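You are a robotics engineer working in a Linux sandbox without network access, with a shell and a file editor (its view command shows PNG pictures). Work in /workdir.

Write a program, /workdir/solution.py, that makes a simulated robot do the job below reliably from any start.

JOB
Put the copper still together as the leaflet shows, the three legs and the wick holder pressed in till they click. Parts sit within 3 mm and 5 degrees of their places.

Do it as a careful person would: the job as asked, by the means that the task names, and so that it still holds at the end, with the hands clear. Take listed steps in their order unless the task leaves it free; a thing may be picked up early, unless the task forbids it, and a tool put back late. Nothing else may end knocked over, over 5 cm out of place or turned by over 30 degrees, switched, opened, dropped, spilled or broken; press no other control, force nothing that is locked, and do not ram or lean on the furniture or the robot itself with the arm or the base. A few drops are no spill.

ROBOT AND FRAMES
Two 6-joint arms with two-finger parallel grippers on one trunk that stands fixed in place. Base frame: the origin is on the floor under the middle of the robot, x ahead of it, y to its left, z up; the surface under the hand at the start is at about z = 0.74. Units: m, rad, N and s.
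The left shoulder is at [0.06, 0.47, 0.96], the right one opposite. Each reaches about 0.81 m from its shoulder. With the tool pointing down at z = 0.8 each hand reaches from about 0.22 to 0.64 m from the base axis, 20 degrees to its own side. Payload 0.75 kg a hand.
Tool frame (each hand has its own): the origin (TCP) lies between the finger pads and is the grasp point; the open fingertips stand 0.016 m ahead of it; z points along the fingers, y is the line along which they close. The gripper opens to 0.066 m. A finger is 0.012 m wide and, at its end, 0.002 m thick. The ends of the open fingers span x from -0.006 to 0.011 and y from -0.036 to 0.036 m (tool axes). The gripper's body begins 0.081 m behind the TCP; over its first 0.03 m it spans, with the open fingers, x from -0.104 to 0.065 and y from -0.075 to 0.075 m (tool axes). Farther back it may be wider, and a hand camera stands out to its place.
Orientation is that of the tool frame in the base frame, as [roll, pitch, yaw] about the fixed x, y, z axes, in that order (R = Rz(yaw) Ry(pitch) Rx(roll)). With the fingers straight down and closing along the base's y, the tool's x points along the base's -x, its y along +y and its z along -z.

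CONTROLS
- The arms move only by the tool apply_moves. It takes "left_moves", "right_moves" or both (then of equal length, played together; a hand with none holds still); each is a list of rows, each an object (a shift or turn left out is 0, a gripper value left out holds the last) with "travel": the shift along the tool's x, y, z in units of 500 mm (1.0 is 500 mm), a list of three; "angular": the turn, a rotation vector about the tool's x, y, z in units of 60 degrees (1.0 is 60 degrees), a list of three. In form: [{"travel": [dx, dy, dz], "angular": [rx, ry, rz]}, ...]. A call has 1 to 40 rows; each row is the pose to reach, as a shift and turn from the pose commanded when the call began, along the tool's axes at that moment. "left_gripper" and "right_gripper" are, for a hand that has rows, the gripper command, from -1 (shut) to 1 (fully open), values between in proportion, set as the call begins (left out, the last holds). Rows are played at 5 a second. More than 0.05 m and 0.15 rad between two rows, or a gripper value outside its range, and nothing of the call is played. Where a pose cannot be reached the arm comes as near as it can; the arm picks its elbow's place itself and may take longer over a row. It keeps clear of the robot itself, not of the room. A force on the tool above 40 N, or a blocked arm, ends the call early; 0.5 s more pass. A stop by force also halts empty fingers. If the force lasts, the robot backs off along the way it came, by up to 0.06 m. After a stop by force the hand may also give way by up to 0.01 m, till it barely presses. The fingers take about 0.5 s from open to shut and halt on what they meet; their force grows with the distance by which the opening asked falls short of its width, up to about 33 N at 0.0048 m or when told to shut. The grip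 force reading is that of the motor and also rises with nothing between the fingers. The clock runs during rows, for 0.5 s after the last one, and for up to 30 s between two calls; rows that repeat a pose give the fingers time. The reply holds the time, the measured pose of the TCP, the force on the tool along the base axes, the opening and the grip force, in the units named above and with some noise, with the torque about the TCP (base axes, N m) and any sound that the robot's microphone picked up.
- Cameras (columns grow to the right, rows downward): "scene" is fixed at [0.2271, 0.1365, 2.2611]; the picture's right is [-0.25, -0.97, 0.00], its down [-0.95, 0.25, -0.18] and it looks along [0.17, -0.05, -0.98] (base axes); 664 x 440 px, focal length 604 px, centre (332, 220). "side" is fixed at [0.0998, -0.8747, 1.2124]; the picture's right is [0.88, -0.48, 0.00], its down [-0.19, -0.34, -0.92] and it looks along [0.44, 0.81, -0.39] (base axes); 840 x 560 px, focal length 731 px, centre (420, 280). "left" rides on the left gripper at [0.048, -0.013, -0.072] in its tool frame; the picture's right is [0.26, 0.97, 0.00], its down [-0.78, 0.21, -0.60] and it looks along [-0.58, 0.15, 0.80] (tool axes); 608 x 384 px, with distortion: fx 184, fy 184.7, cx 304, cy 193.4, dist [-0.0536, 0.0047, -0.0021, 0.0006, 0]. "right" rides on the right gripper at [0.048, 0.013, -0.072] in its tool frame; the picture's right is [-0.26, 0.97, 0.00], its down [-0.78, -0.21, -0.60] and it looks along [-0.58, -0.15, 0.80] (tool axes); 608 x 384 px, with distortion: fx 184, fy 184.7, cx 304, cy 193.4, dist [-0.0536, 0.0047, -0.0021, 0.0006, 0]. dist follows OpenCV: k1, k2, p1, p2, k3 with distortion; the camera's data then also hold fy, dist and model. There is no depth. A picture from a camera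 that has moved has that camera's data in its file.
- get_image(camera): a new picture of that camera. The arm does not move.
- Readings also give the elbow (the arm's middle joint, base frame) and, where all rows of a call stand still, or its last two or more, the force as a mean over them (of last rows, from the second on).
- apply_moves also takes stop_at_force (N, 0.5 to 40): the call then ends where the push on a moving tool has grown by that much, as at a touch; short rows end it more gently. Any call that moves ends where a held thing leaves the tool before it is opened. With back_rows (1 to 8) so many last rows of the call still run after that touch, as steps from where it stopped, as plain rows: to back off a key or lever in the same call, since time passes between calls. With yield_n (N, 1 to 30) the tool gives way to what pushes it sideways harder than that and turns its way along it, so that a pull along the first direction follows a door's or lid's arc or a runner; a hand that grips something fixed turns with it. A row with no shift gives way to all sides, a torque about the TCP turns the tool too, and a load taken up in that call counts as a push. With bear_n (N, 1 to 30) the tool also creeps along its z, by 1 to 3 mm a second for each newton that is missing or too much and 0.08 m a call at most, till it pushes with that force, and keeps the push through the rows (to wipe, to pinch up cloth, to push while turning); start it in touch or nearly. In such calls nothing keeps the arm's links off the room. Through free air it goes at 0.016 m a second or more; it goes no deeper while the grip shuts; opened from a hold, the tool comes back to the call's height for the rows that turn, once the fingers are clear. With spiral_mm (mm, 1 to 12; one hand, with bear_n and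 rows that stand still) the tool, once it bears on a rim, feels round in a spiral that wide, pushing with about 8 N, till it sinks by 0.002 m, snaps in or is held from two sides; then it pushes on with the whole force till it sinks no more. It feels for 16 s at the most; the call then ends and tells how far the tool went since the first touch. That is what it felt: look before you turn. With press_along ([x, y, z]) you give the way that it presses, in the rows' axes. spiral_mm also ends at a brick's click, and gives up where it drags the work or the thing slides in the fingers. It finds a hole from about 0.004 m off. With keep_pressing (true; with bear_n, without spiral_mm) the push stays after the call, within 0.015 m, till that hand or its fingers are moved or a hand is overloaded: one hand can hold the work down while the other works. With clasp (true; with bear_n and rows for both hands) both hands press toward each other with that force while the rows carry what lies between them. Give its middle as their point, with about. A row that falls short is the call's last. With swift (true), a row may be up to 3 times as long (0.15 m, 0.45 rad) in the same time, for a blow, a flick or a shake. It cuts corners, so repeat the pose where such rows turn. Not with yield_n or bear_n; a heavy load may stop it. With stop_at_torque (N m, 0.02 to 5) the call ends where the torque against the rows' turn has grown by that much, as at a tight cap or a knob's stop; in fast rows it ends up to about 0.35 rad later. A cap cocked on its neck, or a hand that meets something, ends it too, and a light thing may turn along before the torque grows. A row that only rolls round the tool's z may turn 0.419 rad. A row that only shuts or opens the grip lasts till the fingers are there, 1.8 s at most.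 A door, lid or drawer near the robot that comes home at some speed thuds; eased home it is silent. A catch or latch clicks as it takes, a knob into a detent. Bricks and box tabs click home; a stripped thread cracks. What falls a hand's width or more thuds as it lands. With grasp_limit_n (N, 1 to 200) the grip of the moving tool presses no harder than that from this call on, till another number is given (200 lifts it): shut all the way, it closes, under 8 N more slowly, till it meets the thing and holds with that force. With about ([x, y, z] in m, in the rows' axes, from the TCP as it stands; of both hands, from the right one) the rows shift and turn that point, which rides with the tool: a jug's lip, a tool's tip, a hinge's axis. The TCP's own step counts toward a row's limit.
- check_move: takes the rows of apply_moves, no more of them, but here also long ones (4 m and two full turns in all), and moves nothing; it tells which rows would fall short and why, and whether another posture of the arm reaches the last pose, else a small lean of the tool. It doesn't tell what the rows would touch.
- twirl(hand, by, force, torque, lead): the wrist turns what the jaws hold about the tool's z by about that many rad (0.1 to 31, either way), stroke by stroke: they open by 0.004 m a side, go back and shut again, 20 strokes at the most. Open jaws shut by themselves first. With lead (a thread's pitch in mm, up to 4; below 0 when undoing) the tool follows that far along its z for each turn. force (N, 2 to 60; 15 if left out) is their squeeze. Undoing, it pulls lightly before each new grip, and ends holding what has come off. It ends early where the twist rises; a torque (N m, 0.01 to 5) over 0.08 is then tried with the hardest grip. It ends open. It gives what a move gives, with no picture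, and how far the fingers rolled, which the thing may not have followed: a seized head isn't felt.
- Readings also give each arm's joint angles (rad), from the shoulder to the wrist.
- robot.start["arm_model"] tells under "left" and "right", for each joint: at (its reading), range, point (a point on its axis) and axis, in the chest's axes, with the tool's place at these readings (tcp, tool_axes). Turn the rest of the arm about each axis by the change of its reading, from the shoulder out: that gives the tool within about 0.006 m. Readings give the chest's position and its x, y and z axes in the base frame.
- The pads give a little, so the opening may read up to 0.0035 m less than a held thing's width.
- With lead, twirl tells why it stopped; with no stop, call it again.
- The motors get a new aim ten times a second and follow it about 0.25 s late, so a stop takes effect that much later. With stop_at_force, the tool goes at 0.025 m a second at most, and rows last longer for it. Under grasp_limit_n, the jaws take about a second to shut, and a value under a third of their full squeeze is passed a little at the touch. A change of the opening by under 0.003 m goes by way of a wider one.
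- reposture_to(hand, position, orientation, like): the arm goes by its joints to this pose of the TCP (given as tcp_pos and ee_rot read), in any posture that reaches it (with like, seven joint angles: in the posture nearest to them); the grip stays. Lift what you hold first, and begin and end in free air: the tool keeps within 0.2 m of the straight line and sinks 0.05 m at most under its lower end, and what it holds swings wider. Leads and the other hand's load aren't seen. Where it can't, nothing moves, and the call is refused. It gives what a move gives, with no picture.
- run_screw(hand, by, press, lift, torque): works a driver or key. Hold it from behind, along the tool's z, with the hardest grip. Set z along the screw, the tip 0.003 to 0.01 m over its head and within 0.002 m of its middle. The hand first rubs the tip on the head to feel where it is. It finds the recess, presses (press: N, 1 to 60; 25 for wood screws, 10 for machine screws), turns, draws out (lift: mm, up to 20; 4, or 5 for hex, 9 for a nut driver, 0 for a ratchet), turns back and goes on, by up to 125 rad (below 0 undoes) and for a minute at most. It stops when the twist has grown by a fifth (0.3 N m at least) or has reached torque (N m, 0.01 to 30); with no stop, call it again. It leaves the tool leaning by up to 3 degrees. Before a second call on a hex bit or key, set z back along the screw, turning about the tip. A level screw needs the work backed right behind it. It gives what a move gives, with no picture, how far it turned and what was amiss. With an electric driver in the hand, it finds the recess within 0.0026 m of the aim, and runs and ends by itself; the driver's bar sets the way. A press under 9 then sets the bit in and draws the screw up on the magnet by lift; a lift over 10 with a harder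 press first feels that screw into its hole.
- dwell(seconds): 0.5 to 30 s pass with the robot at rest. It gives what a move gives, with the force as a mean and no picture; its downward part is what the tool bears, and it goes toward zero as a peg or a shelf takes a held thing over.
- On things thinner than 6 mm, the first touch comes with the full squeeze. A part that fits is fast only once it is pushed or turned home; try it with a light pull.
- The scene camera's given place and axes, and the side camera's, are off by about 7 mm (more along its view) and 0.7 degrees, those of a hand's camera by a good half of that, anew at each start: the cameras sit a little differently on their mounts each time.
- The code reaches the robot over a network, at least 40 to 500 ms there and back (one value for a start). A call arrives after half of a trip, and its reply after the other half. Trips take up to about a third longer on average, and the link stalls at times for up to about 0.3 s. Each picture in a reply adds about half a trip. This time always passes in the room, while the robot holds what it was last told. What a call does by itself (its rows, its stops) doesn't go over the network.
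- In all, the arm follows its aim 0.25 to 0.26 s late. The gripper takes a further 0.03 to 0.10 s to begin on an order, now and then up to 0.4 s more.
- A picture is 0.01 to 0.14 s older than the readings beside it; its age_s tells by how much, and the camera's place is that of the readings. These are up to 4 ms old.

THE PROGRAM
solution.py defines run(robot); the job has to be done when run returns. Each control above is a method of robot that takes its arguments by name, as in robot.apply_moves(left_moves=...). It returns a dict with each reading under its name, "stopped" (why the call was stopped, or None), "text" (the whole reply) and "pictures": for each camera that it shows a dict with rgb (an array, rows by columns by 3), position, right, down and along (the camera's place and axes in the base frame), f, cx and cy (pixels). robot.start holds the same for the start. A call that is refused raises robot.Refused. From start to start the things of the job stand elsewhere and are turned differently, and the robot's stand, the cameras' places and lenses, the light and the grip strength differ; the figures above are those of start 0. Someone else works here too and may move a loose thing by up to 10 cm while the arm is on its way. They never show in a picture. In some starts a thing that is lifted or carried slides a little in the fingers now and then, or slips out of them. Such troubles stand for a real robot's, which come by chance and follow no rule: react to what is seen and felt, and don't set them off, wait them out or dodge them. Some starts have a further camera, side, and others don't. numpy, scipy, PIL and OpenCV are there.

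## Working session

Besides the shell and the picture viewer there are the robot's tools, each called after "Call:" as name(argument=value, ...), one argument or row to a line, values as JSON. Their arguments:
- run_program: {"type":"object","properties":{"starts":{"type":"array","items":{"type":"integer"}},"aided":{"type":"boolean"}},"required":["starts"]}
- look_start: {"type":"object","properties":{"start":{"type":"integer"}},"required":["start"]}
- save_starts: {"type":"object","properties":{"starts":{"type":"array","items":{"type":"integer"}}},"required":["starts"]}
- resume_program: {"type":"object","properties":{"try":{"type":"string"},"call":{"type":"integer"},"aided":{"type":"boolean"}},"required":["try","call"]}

Start 0 reads:
clock: 0.0
left_tcp_pos: [0.3735, 0.1881, 1.0136]
left_ee_rot: [3.131, -0.009, 3.14]
left_wrist_force: [0.6, -0.8, 0.3]
left_wrist_torque: [-0.03, -0.02, 0.02]
left_opening: 0.0659
left_grip_force: 0.1
left_joint angles: [0.733, 0.227, 0.0, 1.429, -0.002, 1.499, 0.731]
left_elbow: [0.1479, 0.3835, 1.2394]
right_tcp_pos: [0.3406, -0.0951, 0.9875]
right_ee_rot: [-3.131, -0.007, -3.141]
right_wrist_force: [0.3, 0.0, 1.5]
right_wrist_torque: [-0.02, 0.03, 0.0]
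right_opening: 0.0662
right_grip_force: 0.0
right_joint angles: [0.929, 0.401, 0.0, 1.255, 0.0, 1.497, 0.929]
right_elbow: [0.165, -0.3303, 1.2122]
chest position: [0.0, 0.0001, 0.9599]
chest axes: [[1.0, 0.0, 0.0], [0.0, 1.0, 0.0], [0.0, 0.0, 1.0]]
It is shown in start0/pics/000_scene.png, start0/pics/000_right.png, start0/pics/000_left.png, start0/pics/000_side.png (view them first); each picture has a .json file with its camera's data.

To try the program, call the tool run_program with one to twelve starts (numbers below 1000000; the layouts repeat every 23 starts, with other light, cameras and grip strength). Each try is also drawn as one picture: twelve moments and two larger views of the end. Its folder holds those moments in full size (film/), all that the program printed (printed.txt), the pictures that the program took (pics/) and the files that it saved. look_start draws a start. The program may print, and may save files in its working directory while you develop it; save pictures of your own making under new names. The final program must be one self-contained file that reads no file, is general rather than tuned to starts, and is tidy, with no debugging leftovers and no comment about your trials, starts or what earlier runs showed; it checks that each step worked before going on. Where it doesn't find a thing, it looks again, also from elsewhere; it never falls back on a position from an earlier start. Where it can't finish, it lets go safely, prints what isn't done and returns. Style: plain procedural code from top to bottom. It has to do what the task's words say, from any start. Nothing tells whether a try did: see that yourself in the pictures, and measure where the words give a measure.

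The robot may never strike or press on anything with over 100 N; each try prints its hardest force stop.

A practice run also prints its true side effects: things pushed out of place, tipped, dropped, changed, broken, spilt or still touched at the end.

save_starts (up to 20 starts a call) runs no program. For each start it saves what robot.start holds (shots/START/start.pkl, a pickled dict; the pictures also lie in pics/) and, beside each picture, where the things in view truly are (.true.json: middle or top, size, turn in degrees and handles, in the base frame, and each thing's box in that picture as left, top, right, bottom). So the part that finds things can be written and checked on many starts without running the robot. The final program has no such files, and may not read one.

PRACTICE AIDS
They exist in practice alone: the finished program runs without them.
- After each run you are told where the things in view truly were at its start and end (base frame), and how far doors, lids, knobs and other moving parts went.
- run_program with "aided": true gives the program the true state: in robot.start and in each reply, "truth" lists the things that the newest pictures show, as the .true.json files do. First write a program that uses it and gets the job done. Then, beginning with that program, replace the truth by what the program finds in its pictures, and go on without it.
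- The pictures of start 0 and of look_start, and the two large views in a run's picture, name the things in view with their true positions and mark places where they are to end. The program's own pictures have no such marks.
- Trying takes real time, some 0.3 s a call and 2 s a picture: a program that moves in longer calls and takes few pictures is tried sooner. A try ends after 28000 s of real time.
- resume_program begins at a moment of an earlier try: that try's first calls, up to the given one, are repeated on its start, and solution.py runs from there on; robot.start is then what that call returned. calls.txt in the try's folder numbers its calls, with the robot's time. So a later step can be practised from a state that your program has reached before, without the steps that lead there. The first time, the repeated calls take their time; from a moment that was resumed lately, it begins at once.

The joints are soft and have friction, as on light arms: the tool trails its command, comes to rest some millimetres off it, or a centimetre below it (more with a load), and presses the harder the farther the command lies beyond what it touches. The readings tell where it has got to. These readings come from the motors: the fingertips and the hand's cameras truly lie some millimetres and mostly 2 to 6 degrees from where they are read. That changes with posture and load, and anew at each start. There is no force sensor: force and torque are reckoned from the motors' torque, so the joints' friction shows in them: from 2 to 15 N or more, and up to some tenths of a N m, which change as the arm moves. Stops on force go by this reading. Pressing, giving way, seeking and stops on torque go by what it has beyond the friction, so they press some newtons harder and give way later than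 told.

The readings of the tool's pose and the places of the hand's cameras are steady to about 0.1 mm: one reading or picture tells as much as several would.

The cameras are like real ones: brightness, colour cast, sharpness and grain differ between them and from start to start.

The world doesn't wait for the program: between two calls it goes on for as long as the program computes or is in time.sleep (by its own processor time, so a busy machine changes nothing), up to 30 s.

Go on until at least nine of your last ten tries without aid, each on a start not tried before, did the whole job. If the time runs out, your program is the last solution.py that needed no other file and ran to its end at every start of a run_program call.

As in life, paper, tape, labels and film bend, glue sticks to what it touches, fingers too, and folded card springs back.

```bash
cd /workdir; ls -laR . | head -50; cat start0/pics/*.json; nproc; free -g; python3 -c "import cv2, scipy, numpy; print(cv2.__version__, scipy.__version__, numpy.__version__)"
```

```text
.:
total 16
drwxr-xr-x  4 agent agent 4096 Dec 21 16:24 .
drwxr-xr-x 22 root  root  4096 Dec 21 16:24 ..
drwxr-xr-x  2 agent agent 4096 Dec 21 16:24 pics
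drwxr-xr-x  3 agent agent 4096 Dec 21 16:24 start0

./pics:
total 8
drwxr-xr-x 2 agent agent 4096 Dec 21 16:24 .
drwxr-xr-x 4 agent agent 4096 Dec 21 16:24 ..

./start0:
total 12
drwxr-xr-x 3 agent agent 4096 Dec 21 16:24 .
drwxr-xr-x 4 agent agent 4096 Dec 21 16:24 ..
drwxr-xr-x 2 agent agent 4096 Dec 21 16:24 pics

./start0/pics:
total 1760
drwxr-xr-x 2 agent agent   4096 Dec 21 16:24 .
drwxr-xr-x 3 agent agent   4096 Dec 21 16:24 ..
-rw-r--r-- 1 agent agent    277 Jan  1  1970 000_left.json
-rw-r--r-- 1 agent agent 343816 Jan  1  1970 000_left.png
-rw-r--r-- 1 agent agent    279 Jan  1  1970 000_right.json
-rw-r--r-- 1 agent agent 310932 Jan  1  1970 000_right.png
-rw-r--r-- 1 agent agent    198 Jan  1  1970 000_scene.json
-rw-r--r-- 1 agent agent 417847 Jan  1  1970 000_scene.png
-rw-r--r-- 1 agent agent    195 Jan  1  1970 000_side.json
-rw-r--r-- 1 agent agent 697574 Jan  1  1970 000_side.png
{"position": [0.3262, 0.1741, 1.0864], "right": [-0.2551, 0.9668, 0.0109], "down": [0.7813, 0.1995, 0.5913], "along": [0.5695, 0.1594, -0.8063], "f": 184.0, "cx": 304.0, "cy": 193.4, "fy": 184.7, "dist": [-0.0536, 0.0047, -0.0021, 0.0006, 0], "model": "radial", "age_s": 0.065}{"position": [0.2919, -0.0819, 1.0602], "right": [0.2565, 0.9664, -0.0127], "down": [0.7801, -0.1993, 0.5932], "along": [0.5707, -0.1622, -0.805], "f": 184.0, "cx": 304.0, "cy": 193.4, "fy": 184.7, "dist": [-0.0536, 0.0047, -0.0021, 0.0006, 0], "model": "radial", "age_s": 0.077}{"position": [0.2271, 0.1365, 2.2611], "right": [-0.254, -0.9672, 0.0], "down": [-0.9515, 0.2499, -0.1794], "along": [0.1735, -0.0456, -0.9838], "f": 604.4, "cx": 332.0, "cy": 220.0, "age_s": 0.074}{"position": [0.0998, -0.8747, 1.2124], "right": [0.878, -0.4787, 0.0], "down": [-0.1876, -0.3441, -0.92], "along": [0.4404, 0.8077, -0.392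], "f": 731.2, "cx": 420.0, "cy": 280.0, "age_s": 0.092}2
               total        used        free      shared  buff/cache   available
Mem:               3           0           3           0           0           3
Swap:              0           0           0
4.12.0 1.16.1 2.3.5
```

View /workdir/start0/pics/000_scene.png

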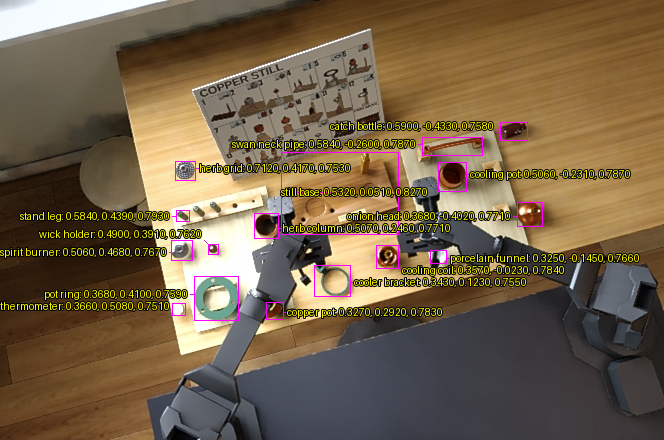

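View /workdir/start0/pics/000_side.png

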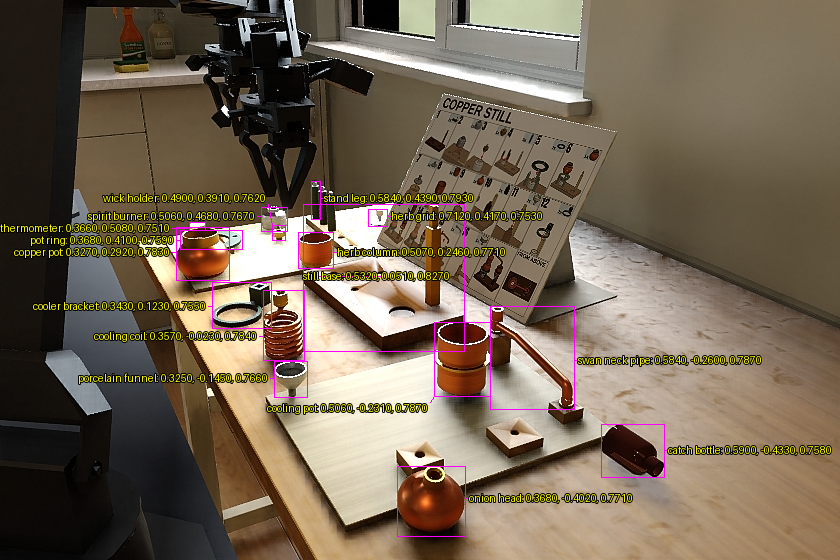

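View /workdir/start0/pics/000_left.png

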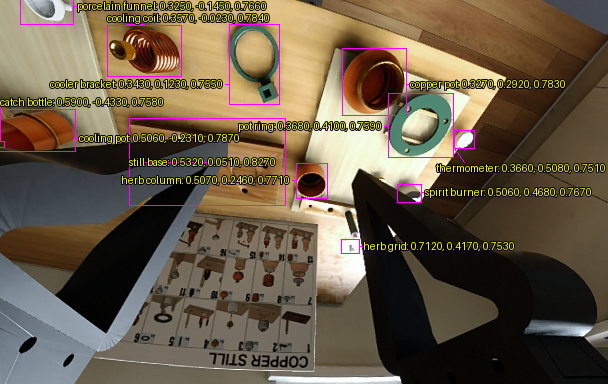

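View /workdir/start0/pics/000_right.png

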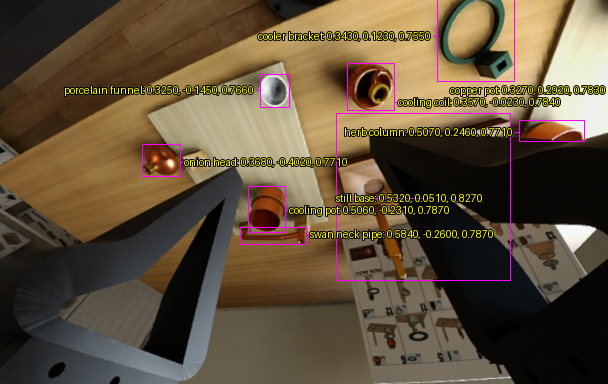

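Call:
save_starts(
  starts=[0,1,2,3,4,5,6,7,8,9,10,11,12,13,14,15,16,17,18,19],
)

```text
shots/0: start.pkl, pics/000_scene.true.json, pics/000_right.true.json, pics/000_left.true.json, pics/000_side.true.json
shots/1: start.pkl, pics/000_scene.true.json, pics/000_right.true.json, pics/000_left.true.json, pics/000_side.true.json
shots/2: start.pkl, pics/000_scene.true.json, pics/000_right.true.json, pics/000_left.true.json, pics/000_side.true.json
shots/3: start.pkl, pics/000_scene.true.json, pics/000_right.true.json, pics/000_left.true.json, pics/000_side.true.json
shots/4: start.pkl, pics/000_scene.true.json, pics/000_right.true.json, pics/000_left.true.json, pics/000_side.true.json
shots/5: start.pkl, pics/000_scene.true.json, pics/000_right.true.json, pics/000_left.true.json, pics/000_side.true.json
shots/6: start.pkl, pics/000_scene.true.json, pics/000_right.true.json, pics/000_left.true.json, pics/000_side.true.json
shots/7: start.pkl, pics/000_scene.true.json, pics/000_right.true.json, pics/000_left.true.json, pics/000_side.true.json
shots/8: start.pkl, pics/000_scene.true.json, pics/000_right.true.json, pics/000_left.true.json, pics/000_side.true.json
shots/9: start.pkl, pics/000_scene.true.json, pics/000_right.true.json, pics/000_left.true.json, pics/000_side.true.json
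shots/10: start.pkl, pics/000_scene.true.json, pics/000_right.true.json, pics/000_left.true.json, pics/000_side.true.json
shots/11: start.pkl, pics/000_scene.true.json, pics/000_right.true.json, pics/000_left.true.json, pics/000_side.true.json
shots/12: start.pkl, pics/000_scene.true.json, pics/000_right.true.json, pics/000_left.true.json, pics/000_side.true.json
shots/13: start.pkl, pics/000_scene.true.json, pics/000_right.true.json, pics/000_left.true.json, pics/000_side.true.json
shots/14: start.pkl, pics/000_scene.true.json, pics/000_right.true.json, pics/000_left.true.json, pics/000_side.true.json
shots/15: start.pkl, pics/000_scene.true.json, pics/000_right.true.json, pics/000_left.true.json, pics/000_side.true.json
shots/16: start.pkl, pics/000_scene.true.json, pics/000_right.true.json, pics/000_left.true.json, pics/000_side.true.json
shots/17: start.pkl, pics/000_scene.true.json, pics/000_right.true.json, pics/000_left.true.json, pics/000_side.true.json
shots/18: start.pkl, pics/000_scene.true.json, pics/000_right.true.json, pics/000_left.true.json, pics/000_side.true.json
shots/19: start.pkl, pics/000_scene.true.json, pics/000_right.true.json, pics/000_left.true.json, pics/000_side.true.json
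```

Call:
look_start(
  start=1,
)

```text
clock: 0.0
left_tcp_pos: [0.3118, 0.1677, 1.0823]
left_ee_rot: [3.133, -0.007, 3.142]
left_wrist_force: [0.2, -0.7, 0.6]
left_wrist_torque: [-0.02, -0.04, -0.02]
left_opening: 0.0663
left_grip_force: 0.1
left_joint angles: [0.876, 0.129, 0.0, 1.335, 0.0, 1.689, 0.874]
left_elbow: [0.1215, 0.3944, 1.2513]
right_tcp_pos: [0.2809, -0.0724, 1.0634]
right_ee_rot: [-3.131, -0.004, -3.139]
right_wrist_force: [-0.3, 0.6, 0.2]
right_wrist_torque: [-0.06, 0.01, -0.03]
right_opening: 0.0662
right_grip_force: 0.1
right_joint angles: [1.065, 0.354, 0.0, 1.075, -0.002, 1.724, 1.063]
right_elbow: [0.1409, -0.3304, 1.2197]
chest position: [0.0, -0.0001, 0.9599]
chest axes: [[1.0, 0.0004, 0.0], [-0.0004, 1.0, 0.0], [0.0, 0.0, 1.0]]
pictures: runs/002_start1/pics/000_scene.png, runs/002_start1/pics/000_right.png, runs/002_start1/pics/000_left.png, runs/002_start1/pics/000_side.png
```

```bash
cd /workdir; ls -R shots/0 runs; cat shots/0/pics/000_scene.true.json; python3 -c "
import pickle
d=pickle.load(open('shots/0/start.pkl','rb'))
for k,v in d.items():
    if k=='pictures':
        for c,p in v.items(): print(c,{a:(b.shape if a=='rgb' else b) for a,b in p.items()})
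    else: print(k,':',v)
"
```

```text
runs:
002_start1

runs/002_start1:
pics

runs/002_start1/pics:
000_left.json
000_left.png
000_right.json
000_right.png
000_scene.json
000_scene.png
000_side.json
000_side.png

shots/0:
pics
start.pkl

shots/0/pics:
000_left.json
000_left.png
000_left.true.json
000_right.json
000_right.png
000_right.true.json
000_scene.json
000_scene.png
000_scene.true.json
000_side.json
000_side.png
000_side.true.json
{"time_s": 0.0, "things": [{"name": "still base", "centre": [0.532, 0.051, 0.827], "size": [0.27, 0.132, 0.174], "yaw": -87.0, "tilt": 0, "foot_top_z": [0.74, 0.914], "box": [281, 152, 398, 234]}, {"name": "spirit burner", "centre": [0.506, 0.468, 0.767], "size": [0.048, 0.048, 0.038], "yaw": 143.0, "tilt": 0, "foot_top_z": [0.748, 0.786], "box": [171, 240, 192, 260]}, {"name": "pot ring", "centre": [0.368, 0.41, 0.759], "size": [0.108, 0.106, 0.005], "yaw": -91.0, "tilt": 0, "foot_top_z": [0.757, 0.762], "box": [194, 276, 238, 320]}, {"name": "copper pot", "centre": [0.327, 0.292, 0.783], "size": [0.084, 0.084, 0.07], "yaw": -165.0, "tilt": 0, "foot_top_z": [0.748, 0.818], "box": [266, 302, 283, 319]}, {"name": "herb grid", "centre": [0.712, 0.417, 0.753], "size": [0.05, 0.05, 0.026], "yaw": 160.0, "tilt": 0, "foot_top_z": [0.74, 0.766], "box": [175, 161, 195, 180]}, {"name": "herb column", "centre": [0.507, 0.246, 0.771], "size": [0.057, 0.057, 0.046], "yaw": -96.0, "tilt": 0, "foot_top_z": [0.748, 0.794], "box": [254, 213, 278, 238]}, {"name": "onion head", "centre": [0.368, -0.402, 0.771], "size": [0.063, 0.063, 0.053], "yaw": -87.0, "tilt": 11, "foot_top_z": [0.738, 0.803], "box": [517, 202, 542, 226]}, {"name": "catch bottle", "centre": [0.59, -0.433, 0.758], "size": [0.036, 0.036, 0.06], "yaw": 3.0, "tilt": 90, "foot_top_z": [0.733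, 0.783], "box": [500, 122, 527, 140]}, {"name": "porcelain funnel", "centre": [0.325, -0.145, 0.766], "size": [0.038, 0.038, 0.036], "yaw": 175.0, "tilt": 0, "foot_top_z": [0.748, 0.784], "box": [430, 250, 446, 263]}, {"name": "cooler bracket", "centre": [0.343, 0.123, 0.755], "size": [0.072, 0.099, 0.03], "yaw": -58.0, "tilt": 0, "foot_top_z": [0.74, 0.77], "box": [314, 265, 350, 296]}, {"name": "cooling pot", "centre": [0.506, -0.231, 0.787], "size": [0.066, 0.066, 0.078], "yaw": 141.0, "tilt": 0, "foot_top_z": [0.748, 0.826], "box": [438, 162, 466, 191]}, {"name": "cooling coil", "centre": [0.357, -0.023, 0.784], "size": [0.051, 0.051, 0.088], "yaw": -49.0, "tilt": 0, "foot_top_z": [0.74, 0.828], "box": [376, 245, 398, 268]}, {"name": "swan neck pipe", "centre": [0.584, -0.26, 0.787], "size": [0.162, 0.017, 0.07], "yaw": -91.0, "tilt": 0, "foot_top_z": [0.751, 0.822], "box": [422, 137, 482, 155]}, {"name": "thermometer", "centre": [0.366, 0.508, 0.751], "size": [0.03, 0.03, 0.023], "yaw": -19.0, "tilt": 0, "foot_top_z": [0.74, 0.763], "box": [172, 303, 185, 315]}, {"name": "wick holder", "centre": [0.49, 0.391, 0.762], "size": [0.024, 0.024, 0.028], "yaw": -176.0, "tilt": 0, "foot_top_z": [0.748, 0.776], "box": [208, 244, 218, 254]}, {"name": "stand leg", "centre": [0.584, 0.439, 0.793], "size": [0.016, 0.016, 0.087], "yaw": -91.0, "tilt": 0, "foot_top_z": [0.75, 0.837], "box": [176, 210, 189, 221]}]}stopped : None
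text : clock: 0.0
left_tcp_pos: [0.3735, 0.1881, 1.0136]
left_ee_rot: [3.131, -0.009, 3.14]
left_wrist_force: [0.6, -0.8, 0.3]
left_wrist_torque: [-0.03, -0.02, 0.02]
left_opening: 0.0659
left_grip_force: 0.1
left_joint angles: [0.733, 0.227, 0.0, 1.429, -0.002, 1.499, 0.731]
left_elbow: [0.1479, 0.3835, 1.2394]
right_tcp_pos: [0.3406, -0.0951, 0.9875]
right_ee_rot: [-3.131, -0.007, -3.141]
right_wrist_force: [0.3, 0.0, 1.5]
right_wrist_torque: [-0.02, 0.03, 0.0]
right_opening: 0.0662
right_grip_force: 0.0
right_joint angles: [0.929, 0.401, 0.0, 1.255, 0.0, 1.497, 0.929]
right_elbow: [0.165, -0.3303, 1.2122]
chest position: [0.0, 0.0001, 0.9599]
chest axes: [[1.0, 0.0, 0.0], [0.0, 1.0, 0.0], [0.0, 0.0, 1.0]]
clock : 0.0
left_tcp_pos : [0.3735, 0.1881, 1.0136]
left_ee_rot : [3.131, -0.009, 3.14]
left_wrist_force : [0.6, -0.8, 0.3]
left_wrist_torque : [-0.03, -0.02, 0.02]
left_opening : 0.0659
left_grip_force : 0.1
left_joint angles : [0.733, 0.227, 0.0, 1.429, -0.002, 1.499, 0.731]
left_elbow : [0.1479, 0.3835, 1.2394]
right_tcp_pos : [0.3406, -0.0951, 0.9875]
right_ee_rot : [-3.131, -0.007, -3.141]
right_wrist_force : [0.3, 0.0, 1.5]
right_wrist_torque : [-0.02, 0.03, 0.0]
right_opening : 0.0662
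right_grip_force : 0.0
right_joint angles : [0.929, 0.401, 0.0, 1.255, 0.0, 1.497, 0.929]
right_elbow : [0.165, -0.3303, 1.2122]
chest position : [0.0, 0.0001, 0.9599]
chest axes : [[1.0, 0.0, 0.0], [0.0, 1.0, 0.0], [0.0, 0.0, 1.0]]
scene {'position': array([0.2271, 0.1365, 2.2611]), 'right': array([-0.254 , -0.9672,  0.    ]), 'down': array([-0.9515,  0.2499, -0.1794]), 'along': array([ 0.1735, -0.0456, -0.9838]), 'f': 604.4, 'cx': 332.0, 'cy': 220.0, 'age_s': 0.074, 'rgb': (440, 664, 3)}
right {'position': array([ 0.2919, -0.0819,  1.0602]), 'right': array([ 0.2565,  0.9664, -0.0127]), 'down': array([ 0.7801, -0.1993,  0.5932]), 'along': array([ 0.5707, -0.1622, -0.805 ]), 'f': 184.0, 'cx': 304.0, 'cy': 193.4, 'fy': 184.7, 'dist': array([-0.0536,  0.0047, -0.0021,  0.0006,  0.    ]), 'model': 'radial', 'age_s': 0.077, 'rgb': (384, 608, 3)}
left {'position': array([0.3262, 0.1741, 1.0864]), 'right': array([-0.2551,  0.9668,  0.0109]), 'down': array([0.7813, 0.1995, 0.5913]), 'along': array([ 0.5695,  0.1594, -0.8063]), 'f': 184.0, 'cx': 304.0, 'cy': 193.4, 'fy': 184.7, 'dist': array([-0.0536,  0.0047, -0.0021,  0.0006,  0.    ]), 'model': 'radial', 'age_s': 0.065, 'rgb': (384, 608, 3)}
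side {'position': array([ 0.0998, -0.8747,  1.2124]), 'right': array([ 0.878 , -0.4787,  0.    ]), 'down': array([-0.1876, -0.3441, -0.92  ]), 'along': array([ 0.4404,  0.8077, -0.392 ]), 'f': 731.2, 'cx': 420.0, 'cy': 280.0, 'age_s': 0.092, 'rgb': (560, 840, 3)}
arm_model : {'left': {'at': [0.73269, 0.22654, 0.0, 1.43012, -0.00087, 1.49854, 0.73077], 'range': [[-3.05433, 3.05433], [-1.81514, 1.22173], [0.0, 0.0], [0.03491, 3.10669], [-3.05433, 3.05433], [-1.8326, 2.19911], [-3.05433, 3.05433]], 'point': [[0.06, 0.47, -0.048], [0.06, 0.47, 0.0], [0.06, 0.47, 0.0], [0.1532, 0.3861, 0.279], [0.3014, 0.2529, 0.2618], [0.3754, 0.1862, 0.2532], [0.3744, 0.1873, 0.1485]], 'axis': [[0.0, 0.0, -1.0], [0.6688, 0.7434, 0.0], [0.0, 0.0, 0.0], [0.6688, 0.7434, 0.0], [-0.7407, 0.6664, 0.0857], [0.6689, 0.7434, 0.0009], [0.0095, -0.0098, 0.9999]], 'slides': [False, False, False, False, False, False, False], 'tcp': [0.3736, 0.1882, 0.0535], 'tool_axes': [[-1.0, 0.0011, 0.0087], [0.0012, 1.0, 0.0098], [-0.0087, 0.0098, -0.9999]]}, 'right': {'at': [0.92869, 0.40108, 0.0, 1.25524, 0.00017, 1.49819, 0.92869], 'range': [[-3.05433, 3.05433], [-1.81514, 1.22173], [0.0, 0.0], [0.03491, 3.10669], [-3.05433, 3.05433], [-1.8326, 2.19911], [-3.05433, 3.05433]], 'point': [[0.06, -0.47, -0.0481], [0.06, -0.47, 0.0], [0.06, -0.47, 0.0], [0.163, -0.3323, 0.253], [0.2823, -0.1727, 0.2359], [0.342, -0.0929, 0.2274], [0.3412, -0.094, 0.1226]], 'axis': [[0.0, 0.0, 1.0], [-0.8008, 0.5989, 0.0], [0.0, 0.0, 0.0], [-0.8008, 0.5989, 0.0], [0.5967, 0.7979, -0.0853], [-0.8008, 0.5989, 0.0002], [-0.0079, -0.0102, -0.9999]], 'slides': [False, False, False, False, False, False, False], 'tcp': [0.3405, -0.095, 0.0276], 'tool_axes': [[-1.0, 0.0009, 0.0071], [0.0008, 0.9999, -0.0102], [-0.0071, -0.0102, -0.9999]]}}
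```

View /workdir/runs/002_start1/pics/000_scene.png

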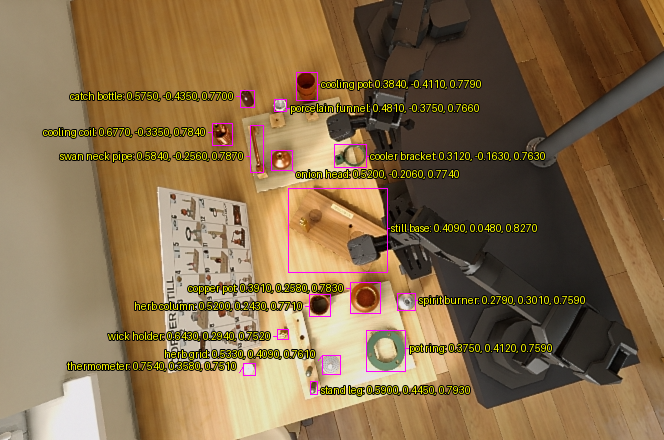

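View /workdir/runs/002_start1/pics/000_side.png

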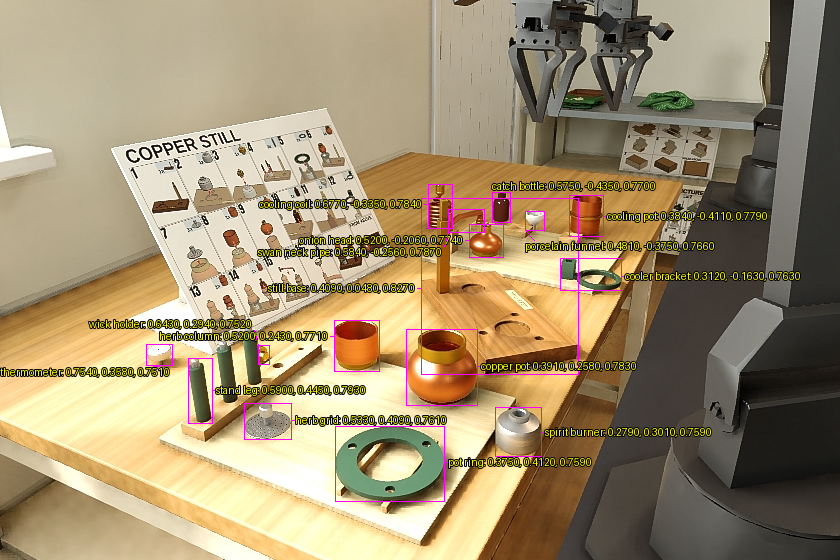

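Call:
save_starts(
  starts=[20,21,22,23,24,25,26,27,28,29,30,31,32,33,34,35,36,37,38,39],
)

```text
shots/20: start.pkl, pics/000_scene.true.json, pics/000_right.true.json, pics/000_left.true.json, pics/000_side.true.json
shots/21: start.pkl, pics/000_scene.true.json, pics/000_right.true.json, pics/000_left.true.json, pics/000_side.true.json
shots/22: start.pkl, pics/000_scene.true.json, pics/000_right.true.json, pics/000_left.true.json, pics/000_side.true.json
shots/23: start.pkl, pics/000_scene.true.json, pics/000_right.true.json, pics/000_left.true.json, pics/000_side.true.json
shots/24: start.pkl, pics/000_scene.true.json, pics/000_right.true.json, pics/000_left.true.json, pics/000_side.true.json
shots/25: start.pkl, pics/000_scene.true.json, pics/000_right.true.json, pics/000_left.true.json, pics/000_side.true.json
shots/26: start.pkl, pics/000_scene.true.json, pics/000_right.true.json, pics/000_left.true.json, pics/000_side.true.json
shots/27: start.pkl, pics/000_scene.true.json, pics/000_right.true.json, pics/000_left.true.json, pics/000_side.true.json
shots/28: start.pkl, pics/000_scene.true.json, pics/000_right.true.json, pics/000_left.true.json, pics/000_side.true.json
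shots/29: start.pkl, pics/000_scene.true.json, pics/000_right.true.json, pics/000_left.true.json, pics/000_side.true.json
shots/30: start.pkl, pics/000_scene.true.json, pics/000_right.true.json, pics/000_left.true.json, pics/000_side.true.json
shots/31: start.pkl, pics/000_scene.true.json, pics/000_right.true.json, pics/000_left.true.json, pics/000_side.true.json
shots/32: start.pkl, pics/000_scene.true.json, pics/000_right.true.json, pics/000_left.true.json, pics/000_side.true.json
shots/33: start.pkl, pics/000_scene.true.json, pics/000_right.true.json, pics/000_left.true.json, pics/000_side.true.json
shots/34: start.pkl, pics/000_scene.true.json, pics/000_right.true.json, pics/000_left.true.json, pics/000_side.true.json
shots/35: start.pkl, pics/000_scene.true.json, pics/000_right.true.json, pics/000_left.true.json, pics/000_side.true.json
shots/36: start.pkl, pics/000_scene.true.json, pics/000_right.true.json, pics/000_left.true.json, pics/000_side.true.json
shots/37: start.pkl, pics/000_scene.true.json, pics/000_right.true.json, pics/000_left.true.json, pics/000_side.true.json
shots/38: start.pkl, pics/000_scene.true.json, pics/000_right.true.json, pics/000_left.true.json, pics/000_side.true.json
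shots/39: start.pkl, pics/000_scene.true.json, pics/000_right.true.json, pics/000_left.true.json, pics/000_side.true.json
```

```bash
cd /workdir; mkdir -p tools; cat > tools/truth.py <<'E'
import json,glob,sys
def truth(s):
    d={}
    for f in sorted(glob.glob(f'/workdir/shots/{s}/pics/*.true.json')):
        for t in json.load(open(f))['things']:
            k=t['name']
            if k=='stand leg':
                if any(n.startswith('stand leg') and v['centre']==t['centre'] for n,v in d.items()): continue
                k=k+str(sum(n.startswith('stand leg') for n in d))
            d.setdefault(k,t)
    return d
if __name__=='__main__':
    T={s:truth(s) for s in range(23)}
    names=sorted({n for s in T for n in T[s]})
    for n in names:
        print(n, [T[s][n]['size'] for s in T if n in T[s]][0], set(tuple(T[s][n]['size']) for s in T if n in T[s]).__len__())
        print('   ', ' | '.join(f"{s}:{T[s][n]['centre'][0]*1000:.0f},{T[s][n]['centre'][1]*1000:.0f},{T[s][n]['centre'][2]*1000:.0f} y{T[s][n]['yaw']:.0f}"+(f" T{T[s][n]['tilt']}" if T[s][n]['tilt'] else '') for s in T if n in T[s]))
E
python3 tools/truth.py
```

```text
catch bottle [0.036, 0.036, 0.06] 1
    0:590,-433,758 y3 T90 | 1:575,-435,770 y-135 | 2:693,-181,770 y160 | 3:481,-142,778 y113 | 4:310,-237,778 y98 | 5:269,-273,758 y94 T90 | 6:299,37,770 y-19 | 7:358,-379,778 y167 | 8:541,-212,778 y-16 | 9:278,-155,770 y-148 | 10:383,-356,778 y2 | 11:545,-424,770 y-25 | 12:656,-248,770 y135 | 13:487,-502,770 y150 | 14:326,-477,758 y3 T90 | 15:364,-487,770 y-160 | 16:397,-426,778 y-91 | 17:598,-288,778 y18 | 18:402,-221,778 y119 | 19:659,-192,770 y14 | 20:312,-37,770 y110 | 21:281,-117,770 y-98 | 22:346,-36,770 y153
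cooler bracket [0.072, 0.099, 0.03] 1
    0:343,123,755 y-58 | 1:312,-163,763 y-85 | 2:356,-64,760 y29 T6 | 3:275,-147,759 y-179 T9 | 4:356,2,755 y-114 | 5:362,-26,755 y-15 | 6:393,-153,763 y-112 | 7:294,-267,761 y24 T12 | 8:296,-226,761 y24 T13 | 9:373,-3,755 y140 | 10:313,-227,763 y-80 | 11:350,-165,763 y171 | 12:315,-255,766 y82 T13 | 13:461,-214,763 y60 | 14:311,-208,764 y87 T11 | 15:341,-73,755 y45 | 16:419,-201,763 y168 | 17:346,-80,764 y3 T11 | 18:373,-140,763 y-89 | 19:370,-71,755 y-57 | 20:389,-120,763 y88 | 21:384,-491,755 y116 | 22:366,-179,763 y-2
cooling coil [0.051, 0.051, 0.088] 1
    0:357,-23,784 y-49 | 1:677,-335,784 y131 | 2:339,-287,792 y-109 | 3:338,-255,792 y-129 | 4:359,-405,788 y-160 T12 | 5:409,-149,792 y174 | 6:441,-394,789 y7 T16 | 7:394,-180,784 y-88 | 8:418,-269,792 y83 | 9:354,-188,792 y-41 | 10:445,-282,792 y-90 | 11:494,-161,792 y-69 | 12:518,-266,792 y-93 | 13:320,-162,784 y-24 | 14:748,-259,784 y176 | 15:288,-199,789 y-168 T17 | 16:520,-187,792 y-35 | 17:531,-31,788 y-36 T14 | 18:530,-216,792 y64 | 19:327,-396,789 y-41 T20 | 20:391,-425,784 y135 | 21:316,-311,792 y99 | 22:623,-449,784 y-40
cooling pot [0.066, 0.066, 0.078] 1
    0:506,-231,787 y141 | 1:384,-411,779 y61 | 2:509,-361,779 y74 | 3:672,-252,779 y8 | 4:677,-215,779 y76 | 5:549,-376,779 y136 | 6:346,-385,787 y78 | 7:519,-512,779 y63 | 8:310,-370,787 y-118 | 9:454,-441,779 y-70 | 10:505,-424,779 y-34 | 11:466,-282,787 y149 | 12:448,-457,779 y173 | 13:553,-337,785 y35 T23 | 14:497,-458,779 y50 | 15:534,-454,779 y39 | 16:497,-471,779 y-110 | 17:301,-278,787 y-85 | 18:705,-162,779 y-3 | 19:508,-276,787 y-173 | 20:500,-200,787 y167 | 21:354,-142,779 y180 | 22:562,-148,787 y-6
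copper pot [0.084, 0.084, 0.07] 1
    0:327,292,783 y-165 | 1:391,258,783 y157 | 2:325,330,783 y-78 | 3:335,45,775 y122 | 4:334,277,783 y42 | 5:502,319,783 y-3 | 6:363,170,775 y147 | 7:365,39,775 y-146 | 8:341,192,783 y-3 | 9:389,135,775 y-31 | 10:533,158,775 y55 | 11:312,242,783 y-118 | 12:320,216,783 y-67 | 13:412,-49,775 y-71 | 14:335,36,775 y162 | 15:336,226,783 y46 | 16:485,226,783 y116 | 17:370,383,783 y-90 | 18:554,446,783 y33 | 19:310,302,783 y164 | 20:330,84,775 y-22 | 21:326,186,783 y82 | 22:553,342,783 y-154
herb column [0.057, 0.057, 0.046] 1
    0:507,246,771 y-96 | 1:520,243,771 y148 | 2:344,126,763 y15 | 3:499,222,770 y93 T19 | 4:442,253,771 y102 | 5:374,192,763 y10 | 6:391,-9,763 y-42 | 7:335,-94,763 y-105 | 8:696,278,763 y-18 | 9:517,250,771 y89 | 10:287,143,763 y-89 | 11:533,495,768 y12 T14 | 12:532,199,771 y8 | 13:554,279,771 y112 | 14:317,228,771 y76 | 15:490,225,771 y-90 | 16:360,22,763 y-106 | 17:490,375,771 y-90 | 18:765,389,763 y12 | 19:395,144,763 y-81 | 20:508,396,771 y-83 | 21:701,387,763 y-65 | 22:392,117,763 y-66
herb grid [0.05, 0.05, 0.026] 1
    0:712,417,753 y160 | 1:533,409,761 y-169 | 2:398,223,753 y95 | 3:356,169,753 y-63 | 4:330,158,753 y-164 | 5:729,471,753 y-115 | 6:756,331,753 y-31 | 7:695,364,753 y-68 | 8:524,245,761 y-95 | 9:640,390,757 y179 T10 | 10:320,286,761 y58 | 11:311,65,753 y117 | 12:753,388,753 y60 | 13:423,95,753 y142 | 14:673,291,753 y80 | 15:619,163,758 y178 T12 | 16:399,122,753 y179 | 17:532,487,761 y157 | 18:447,122,753 y178 | 19:472,277,761 y44 | 20:351,200,753 y41 | 21:444,163,761 y-52 | 22:733,319,753 y-157
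onion head [0.063, 0.063, 0.053] 1
    0:368,-402,771 y-87 T11 | 1:520,-206,774 y103 | 2:502,-131,774 y-89 | 3:454,-446,766 y-154 | 4:414,-169,774 y-122 | 5:386,95,766 y98 | 6:505,-157,774 y-85 | 7:413,-543,766 y173 | 8:506,-512,766 y125 | 9:688,-261,766 y40 | 10:650,-222,766 y121 | 11:341,-47,766 y-150 | 12:325,-396,774 y-94 | 13:344,-329,772 y-138 T16 | 14:468,-238,774 y126 | 15:317,-295,774 y174 | 16:618,-481,766 y121 | 17:427,-205,774 y-173 | 18:426,20,766 y118 | 19:319,52,766 y-65 | 20:349,-278,774 y-99 | 21:471,-296,774 y-68 | 22:423,-75,766 y-14
porcelain funnel [0.038, 0.038, 0.036] 1
    0:325,-145,766 y175 | 1:481,-375,766 y-34 | 2:416,-372,758 y67 | 3:415,-266,766 y126 | 4:443,-401,758 y82 | 5:441,-289,766 y44 | 6:535,-430,758 y95 | 7:539,-311,766 y177 | 8:555,-143,758 y-143 | 9:337,-350,766 y-5 | 10:276,-311,766 y-101 | 11:391,-377,766 y95 | 12:534,-482,758 y-113 | 13:589,-244,766 y14 | 14:369,-58,758 y91 | 15:355,-375,766 y-137 | 16:325,-282,758 y83 | 17:492,-301,766 y122 | 18:492,-314,766 y-9 | 19:380,-297,766 y153 | 20:367,-205,766 y109 | 21:543,-132,758 y147 | 22:376,-349,766 y-95
pot ring [0.108, 0.106, 0.005] 1
    0:368,410,759 y-91 | 1:375,412,759 y-90 | 2:375,462,759 y-90 | 3:375,412,759 y-90 | 4:357,428,759 y-90 | 5:375,462,759 y-90 | 6:382,415,759 y-89 | 7:381,323,759 y-92 | 8:375,362,759 y-90 | 9:367,418,759 y-90 | 10:325,412,759 y-90 | 11:375,412,759 y-90 | 12:375,362,759 y-90 | 13:400,338,759 y-86 | 14:355,360,759 y-90 | 15:375,362,759 y-90 | 16:425,362,759 y-90 | 17:375,512,759 y-90 | 18:425,462,759 y-90 | 19:383,430,759 y-93 | 20:390,482,759 y-91 | 21:317,312,759 y-91 | 22:425,412,759 y-90
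spirit burner [0.048, 0.048, 0.038] 1
    0:506,468,767 y143 | 1:279,301,759 y-145 | 2:693,371,759 y-41 | 3:698,476,759 y-173 | 4:711,327,759 y87 | 5:544,556,762 y59 T9 | 6:419,289,767 y-63 | 7:496,294,767 y117 | 8:492,426,767 y-86 | 9:290,323,765 y-85 T19 | 10:653,450,759 y-90 | 11:718,333,759 y69 | 12:493,425,767 y71 | 13:469,195,767 y16 | 14:435,199,767 y160 | 15:478,451,763 y134 T11 | 16:782,310,759 y-76 | 17:528,592,764 y74 T16 | 18:435,237,759 y16 | 19:512,477,767 y43 | 20:749,398,759 y121 | 21:439,259,767 y-138 | 22:548,499,763 y-154 T12
stand leg0 [0.016, 0.016, 0.087] 1
    0:584,439,793 y-91 | 1:590,445,793 y-90 | 2:590,495,793 y-90 | 3:590,445,793 y-90 | 4:572,461,793 y-90 | 5:590,495,793 y-90 | 6:597,452,793 y-89 | 7:597,349,793 y-92 | 8:590,395,793 y-90 | 9:581,453,793 y-90 | 10:540,445,793 y-90 | 11:590,445,793 y-90 | 12:590,395,793 y-90 | 13:612,386,793 y-86 | 14:570,393,793 y-90 | 15:590,395,793 y-90 | 16:640,395,793 y-90 | 17:590,545,793 y-90 | 18:640,495,793 y-90 | 19:599,450,793 y-93 | 20:606,513,793 y-91 | 21:532,341,793 y-91 | 22:640,445,793 y-90
still base [0.27, 0.132, 0.174] 1
    0:532,51,827 y-87 | 1:409,48,827 y-45 | 2:547,89,827 y-77 | 3:482,42,827 y-89 | 4:538,29,827 y-91 | 5:537,96,827 y-87 | 6:541,78,827 y-93 | 7:522,-70,827 y-88 | 8:473,13,827 y22 | 9:545,35,827 y-93 | 10:403,5,827 y6 | 11:519,30,827 y-89 | 12:457,-6,827 y42 | 13:565,0,827 y-90 | 14:527,-3,827 y115 | 15:494,19,827 y-91 | 16:568,15,827 y-92 | 17:407,170,827 y-43 | 18:582,93,827 y-89 | 19:534,35,827 y-96 | 20:521,116,827 y-102 | 21:399,2,827 y-7 | 22:549,46,827 y-91
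swan neck pipe [0.162, 0.017, 0.07] 1
    0:584,-260,787 y-91 | 1:584,-256,787 y-92 | 2:583,-218,787 y-89 | 3:595,-255,787 y-90 | 4:595,-255,787 y-90 | 5:595,-205,787 y-90 | 6:593,-238,787 y-85 | 7:595,-355,787 y-90 | 8:595,-305,787 y-90 | 9:595,-255,787 y-90 | 10:525,-283,787 y-90 | 11:593,-248,787 y-88 | 12:595,-305,787 y-90 | 13:645,-305,787 y-90 | 14:595,-305,787 y-90 | 15:595,-305,787 y-90 | 16:635,-300,787 y-89 | 17:579,-173,787 y-83 | 18:645,-205,787 y-90 | 19:595,-255,787 y-90 | 20:601,-204,787 y-91 | 21:541,-300,787 y-89 | 22:645,-255,787 y-90
thermometer [0.03, 0.03, 0.023] 1
    0:366,508,751 y-19 | 1:754,358,751 y-80 | 2:399,557,751 y34 | 3:295,315,751 y-29 | 4:530,475,759 y97 | 5:430,302,759 y-92 | 6:282,395,751 y-104 | 7:518,111,751 y29 | 8:407,445,751 y-88 | 9:427,323,759 y-149 | 10:391,290,759 y6 | 11:386,39,751 y-27 | 12:689,283,751 y-163 | 13:718,379,751 y38 | 14:705,367,751 y2 | 15:533,337,759 y-33 | 16:676,165,751 y85 | 17:667,560,751 y-25 | 18:383,111,751 y84 | 19:573,226,752 y-176 T62 | 20:380,282,755 y1 T90 | 21:594,242,751 y127 | 22:511,219,751 y51
wick holder [0.024, 0.024, 0.028] 1
    0:490,391,762 y-176 | 1:643,294,752 y89 T90 | 2:555,451,762 y-6 | 3:665,407,754 y146 | 4:688,383,754 y-76 | 5:285,208,754 y114 | 6:332,334,762 y179 | 7:658,244,751 y-163 T131 | 8:579,449,754 y-142 | 9:503,401,762 y-10 | 10:578,68,754 y-77 | 11:661,417,754 y-20 | 12:644,196,751 y-35 T131 | 13:719,292,754 y153 | 14:613,334,754 y-126 | 15:573,462,754 y176 | 16:649,458,754 y-138 | 17:621,403,762 y141 | 18:331,328,754 y-66 | 19:676,331,754 y167 | 20:473,336,762 y-84 | 21:346,458,754 y24 | 22:430,304,762 y-136
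```

```bash
cd /workdir; cat > tools/mont.py <<'E'
import sys,cv2,numpy as np
def mont(files,cols,out,w=None,labels=None):
    ims=[cv2.imread(f) if isinstance(f,str) else f for f in files]
    w=w or max(i.shape[1] for i in ims)
    ims=[cv2.resize(i,(w,int(i.shape[0]*w/i.shape[1])),interpolation=cv2.INTER_AREA if w<i.shape[1] else cv2.INTER_CUBIC) for i in ims]
    h=max(i.shape[0] for i in ims)
    rows=(len(ims)+cols-1)//cols
    M=np.zeros((rows*h,cols*w,3),np.uint8)
    for k,i in enumerate(ims):
        l=labels[k] if labels else (files[k][-28:] if isinstance(files[k],str) else str(k))
        i=i.copy(); cv2.putText(i,str(l),(3,14),0,0.45,(0,0,0),3);cv2.putText(i,str(l),(3,14),0,0.45,(0,255,255),1)
        M[k//cols*h:k//cols*h+i.shape[0],k%cols*w:k%cols*w+w]=i
    cv2.imwrite(out,M)
if __name__=='__main__':
    mont(sys.argv[4:],int(sys.argv[2]),sys.argv[1],int(sys.argv[3]))
E
mkdir -p v; ls shots/*/pics/000_side.png | wc -l; python3 tools/mont.py v/a.png 4 500 $(ls shots/*/pics/000_side.png | head -20);  python3 tools/mont.py v/b.png 3 664 $(for i in 2 3 4 5 6 7 8 9 10 11 12 13; do echo shots/$i/pics/000_scene.png; done)
python3 - <<'E'
import pickle,numpy as np
np.set_printoptions(precision=2,suppress=True)
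for s in range(40):
    d=pickle.load(open(f'/workdir/shots/{s}/start.pkl','rb'))
    p=d['pictures']
    print(s,[(c,p[c]['rgb'].shape[:2],p[c]['f'],p[c]['position']) for c in ('scene','side') if c in p],p['left']['rgb'].shape[:2],p['left']['f'],p['right']['f'],d['chest position'])
E
```

```text
40
0 [('scene', (440, 664), 604.4, array([0.23, 0.14, 2.26])), ('side', (560, 840), 731.2, array([ 0.1 , -0.87,  1.21]))] (384, 608) 184.0 184.0 [0.0, 0.0001, 0.9599]
1 [('scene', (440, 664), 377.7, array([0.48, 0.22, 1.86])), ('side', (560, 840), 646.9, array([0.11, 0.85, 1.18]))] (384, 608) 184.0 184.0 [0.0, -0.0001, 0.9599]
2 [('scene', (440, 664), 423.6, array([0.73, 0.25, 1.84])), ('side', (560, 840), 660.2, array([0.28, 1.02, 1.15]))] (384, 608) 184.0 184.0 [0.0001, -0.0002, 0.96]
3 [('scene', (440, 664), 425.0, array([0.63, 0.11, 1.92])), ('side', (560, 840), 758.5, array([ 0.23, -0.96,  1.17]))] (384, 608) 184.0 184.0 [-0.0001, -0.0, 0.96]
4 [('scene', (440, 664), 604.4, array([0.02, 0.02, 2.17])), ('side', (560, 840), 769.3, array([-0.08,  1.12,  1.42]))] (384, 608) 184.0 184.0 [-0.0, -0.0001, 0.9599]
5 [('scene', (440, 664), 604.4, array([0.04, 0.17, 2.18])), ('side', (560, 840), 691.2, array([0.12, 0.96, 1.17]))] (384, 608) 184.0 184.0 [-0.0, -0.0, 0.9599]
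6 [('scene', (440, 664), 604.4, array([ 0.88, -0.09,  2.2 ])), ('side', (560, 840), 659.2, array([0.11, 0.86, 1.13]))] (384, 608) 184.0 184.0 [-0.0001, -0.0, 0.9601]
7 [('scene', (440, 664), 417.5, array([0.64, 0.1 , 1.88])), ('side', (560, 840), 769.3, array([ 0.01, -0.95,  1.08]))] (384, 608) 184.0 184.0 [0.0001, 0.0001, 0.9599]
8 [('scene', (440, 664), 604.4, array([0.23, 0.06, 1.88])), ('side', (560, 840), 681.1, array([0.17, 0.87, 1.11]))] (384, 608) 184.0 184.0 [-0.0001, -0.0, 0.96]
9 [('scene', (440, 664), 604.4, array([-0.04,  0.22,  2.14])), ('side', (560, 840), 715.1, array([0.08, 0.85, 1.2 ]))] (384, 608) 184.0 184.0 [-0.0, -0.0002, 0.9601]
10 [('scene', (440, 664), 447.3, array([ 0.06, -0.18,  1.87])), ('side', (560, 840), 769.3, array([ 0.05, -0.94,  1.09]))] (384, 608) 184.0 184.0 [-0.0, 0.0001, 0.9599]
11 [('scene', (440, 664), 510.4, array([0.57, 0.09, 1.97])), ('side', (560, 840), 769.3, array([-0.01,  1.08,  1.14]))] (384, 608) 184.0 184.0 [0.0001, 0.0, 0.96]
12 [('scene', (440, 664), 482.0, array([0.2 , 0.1 , 1.84])), ('side', (560, 840), 674.2, array([0.05, 0.8 , 1.17]))] (384, 608) 184.0 184.0 [0.0001, 0.0002, 0.9597]
13 [('scene', (440, 664), 604.4, array([0.08, 0.02, 2.3 ])), ('side', (560, 840), 751.2, array([ 0.02, -0.85,  1.21]))] (384, 608) 184.0 184.0 [-0.0001, -0.0002, 0.9599]
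14 [('scene', (440, 664), 477.4, array([ 0.16, -0.21,  1.83])), ('side', (560, 840), 663.7, array([ 0.11, -0.91,  1.19]))] (384, 608) 184.0 184.0 [0.0001, 0.0002, 0.96]
15 [('scene', (440, 664), 484.0, array([0.09, 0.19, 1.84])), ('side', (560, 840), 769.3, array([0.01, 1.16, 1.44]))] (384, 608) 184.0 184.0 [-0.0001, 0.0001, 0.9601]
16 [('scene', (440, 664), 507.0, array([ 0.35, -0.02,  1.93])), ('side', (560, 840), 769.3, array([0.1 , 1.25, 1.22]))] (384, 608) 184.0 184.0 [0.0001, 0.0, 0.9599]
17 [('scene', (440, 664), 604.4, array([0.09, 0.36, 2.18])), ('side', (560, 840), 698.2, array([0.24, 1.05, 1.19]))] (384, 608) 184.0 184.0 [0.0002, -0.0001, 0.9599]
18 [('scene', (440, 664), 393.4, array([0.28, 0.39, 1.78])), ('side', (560, 840), 681.5, array([0.29, 0.97, 1.11]))] (384, 608) 184.0 184.0 [0.0, -0.0, 0.9602]
19 [('scene', (440, 664), 516.7, array([0.78, 0.09, 1.8 ])), ('side', (560, 840), 718.8, array([ 0.11, -0.83,  1.16]))] (384, 608) 184.0 184.0 [0.0002, -0.0, 0.96]
20 [('scene', (440, 664), 520.5, array([0.6 , 0.03, 1.9 ])), ('side', (560, 840), 652.1, array([0.19, 0.96, 1.15]))] (384, 608) 184.0 184.0 [0.0001, 0.0001, 0.9597]
21 [('scene', (440, 664), 549.2, array([0.15, 0.18, 1.85])), ('side', (560, 840), 769.3, array([0.01, 1.14, 1.39]))] (384, 608) 184.0 184.0 [0.0001, -0.0002, 0.9599]
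22 [('scene', (440, 664), 604.4, array([ 0.63, -0.04,  1.91])), ('side', (560, 840), 654.5, array([0.26, 0.94, 1.3 ]))] (384, 608) 184.0 184.0 [-0.0, 0.0001, 0.9601]
23 [('scene', (440, 664), 559.4, array([0.14, 0.1 , 1.89])), ('side', (560, 840), 638.6, array([0.12, 0.92, 1.27]))] (384, 608) 184.0 184.0 [0.0, 0.0, 0.96]
24 [('scene', (440, 664), 563.8, array([0.22, 0.04, 1.85])), ('side', (560, 840), 636.7, array([0.27, 0.9 , 1.19]))] (384, 608) 184.0 184.0 [-0.0001, 0.0001, 0.9599]
25 [('scene', (440, 664), 480.4, array([0.22, 0.16, 1.88])), ('side', (560, 840), 619.4, array([0.14, 0.94, 1.28]))] (384, 608) 184.0 184.0 [0.0, -0.0001, 0.96]
26 [('scene', (440, 664), 472.3, array([ 0.23, -0.3 ,  1.88])), ('side', (560, 840), 769.3, array([ 0.02, -1.21,  1.41]))] (384, 608) 184.0 184.0 [0.0, 0.0, 0.96]
27 [('scene', (440, 664), 604.4, array([0.06, 0.02, 2.18])), ('side', (560, 840), 586.9, array([0.19, 0.87, 1.29]))] (384, 608) 184.0 184.0 [0.0, 0.0002, 0.9601]
28 [('scene', (440, 664), 604.4, array([ 0.04, -0.18,  2.15])), ('side', (560, 840), 728.9, array([ 0.03, -0.73,  1.23]))] (384, 608) 184.0 184.0 [-0.0001, 0.0001, 0.9602]
29 [('scene', (440, 664), 438.7, array([0.25, 0.16, 1.85])), ('side', (560, 840), 647.6, array([0.36, 0.93, 1.17]))] (384, 608) 184.0 184.0 [0.0, 0.0001, 0.96]
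30 [('scene', (440, 664), 478.0, array([0.64, 0.31, 1.99])), ('side', (560, 840), 769.3, array([-0.06, -0.81,  1.34]))] (384, 608) 184.0 184.0 [-0.0001, -0.0002, 0.9599]
31 [('scene', (440, 664), 602.3, array([ 0.78, -0.15,  1.86])), ('side', (560, 840), 666.2, array([0.26, 0.89, 1.12]))] (384, 608) 184.0 184.0 [-0.0001, 0.0001, 0.9599]
32 [('scene', (440, 664), 498.7, array([ 0.55, -0.02,  1.88])), ('side', (560, 840), 657.4, array([0.26, 0.92, 1.13]))] (384, 608) 184.0 184.0 [-0.0, -0.0001, 0.9599]
33 [('scene', (440, 664), 604.4, array([-0.12,  0.14,  2.19])), ('side', (560, 840), 680.5, array([0.08, 0.91, 1.26]))] (384, 608) 184.0 184.0 [0.0, 0.0001, 0.96]
34 [('scene', (440, 664), 604.4, array([ 0.  , -0.31,  2.14])), ('side', (560, 840), 666.3, array([0.15, 0.92, 1.27]))] (384, 608) 184.0 184.0 [0.0001, -0.0, 0.96]
35 [('scene', (440, 664), 369.7, array([ 0.25, -0.27,  1.83])), ('side', (560, 840), 697.8, array([ 0.19, -0.9 ,  1.2 ]))] (384, 608) 184.0 184.0 [-0.0, 0.0001, 0.9601]
36 [('scene', (440, 664), 604.4, array([0.07, 0.18, 2.18])), ('side', (560, 840), 706.6, array([0.02, 0.78, 1.19]))] (384, 608) 184.0 184.0 [0.0, -0.0, 0.96]
37 [('scene', (440, 664), 536.7, array([ 0.15, -0.07,  1.84])), ('side', (560, 840), 680.5, array([-0.  , -0.85,  1.22]))] (384, 608) 184.0 184.0 [0.0, -0.0, 0.96]
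38 [('scene', (440, 664), 604.4, array([-0.08,  0.24,  2.15])), ('side', (560, 840), 635.4, array([0.28, 0.9 , 1.28]))] (384, 608) 184.0 184.0 [-0.0, -0.0, 0.96]
39 [('scene', (440, 664), 435.9, array([ 0.23, -0.24,  1.89])), ('side', (560, 840), 736.3, array([ 0.19, -0.93,  1.28]))] (384, 608) 184.0 184.0 [0.0, 0.0, 0.96]
```

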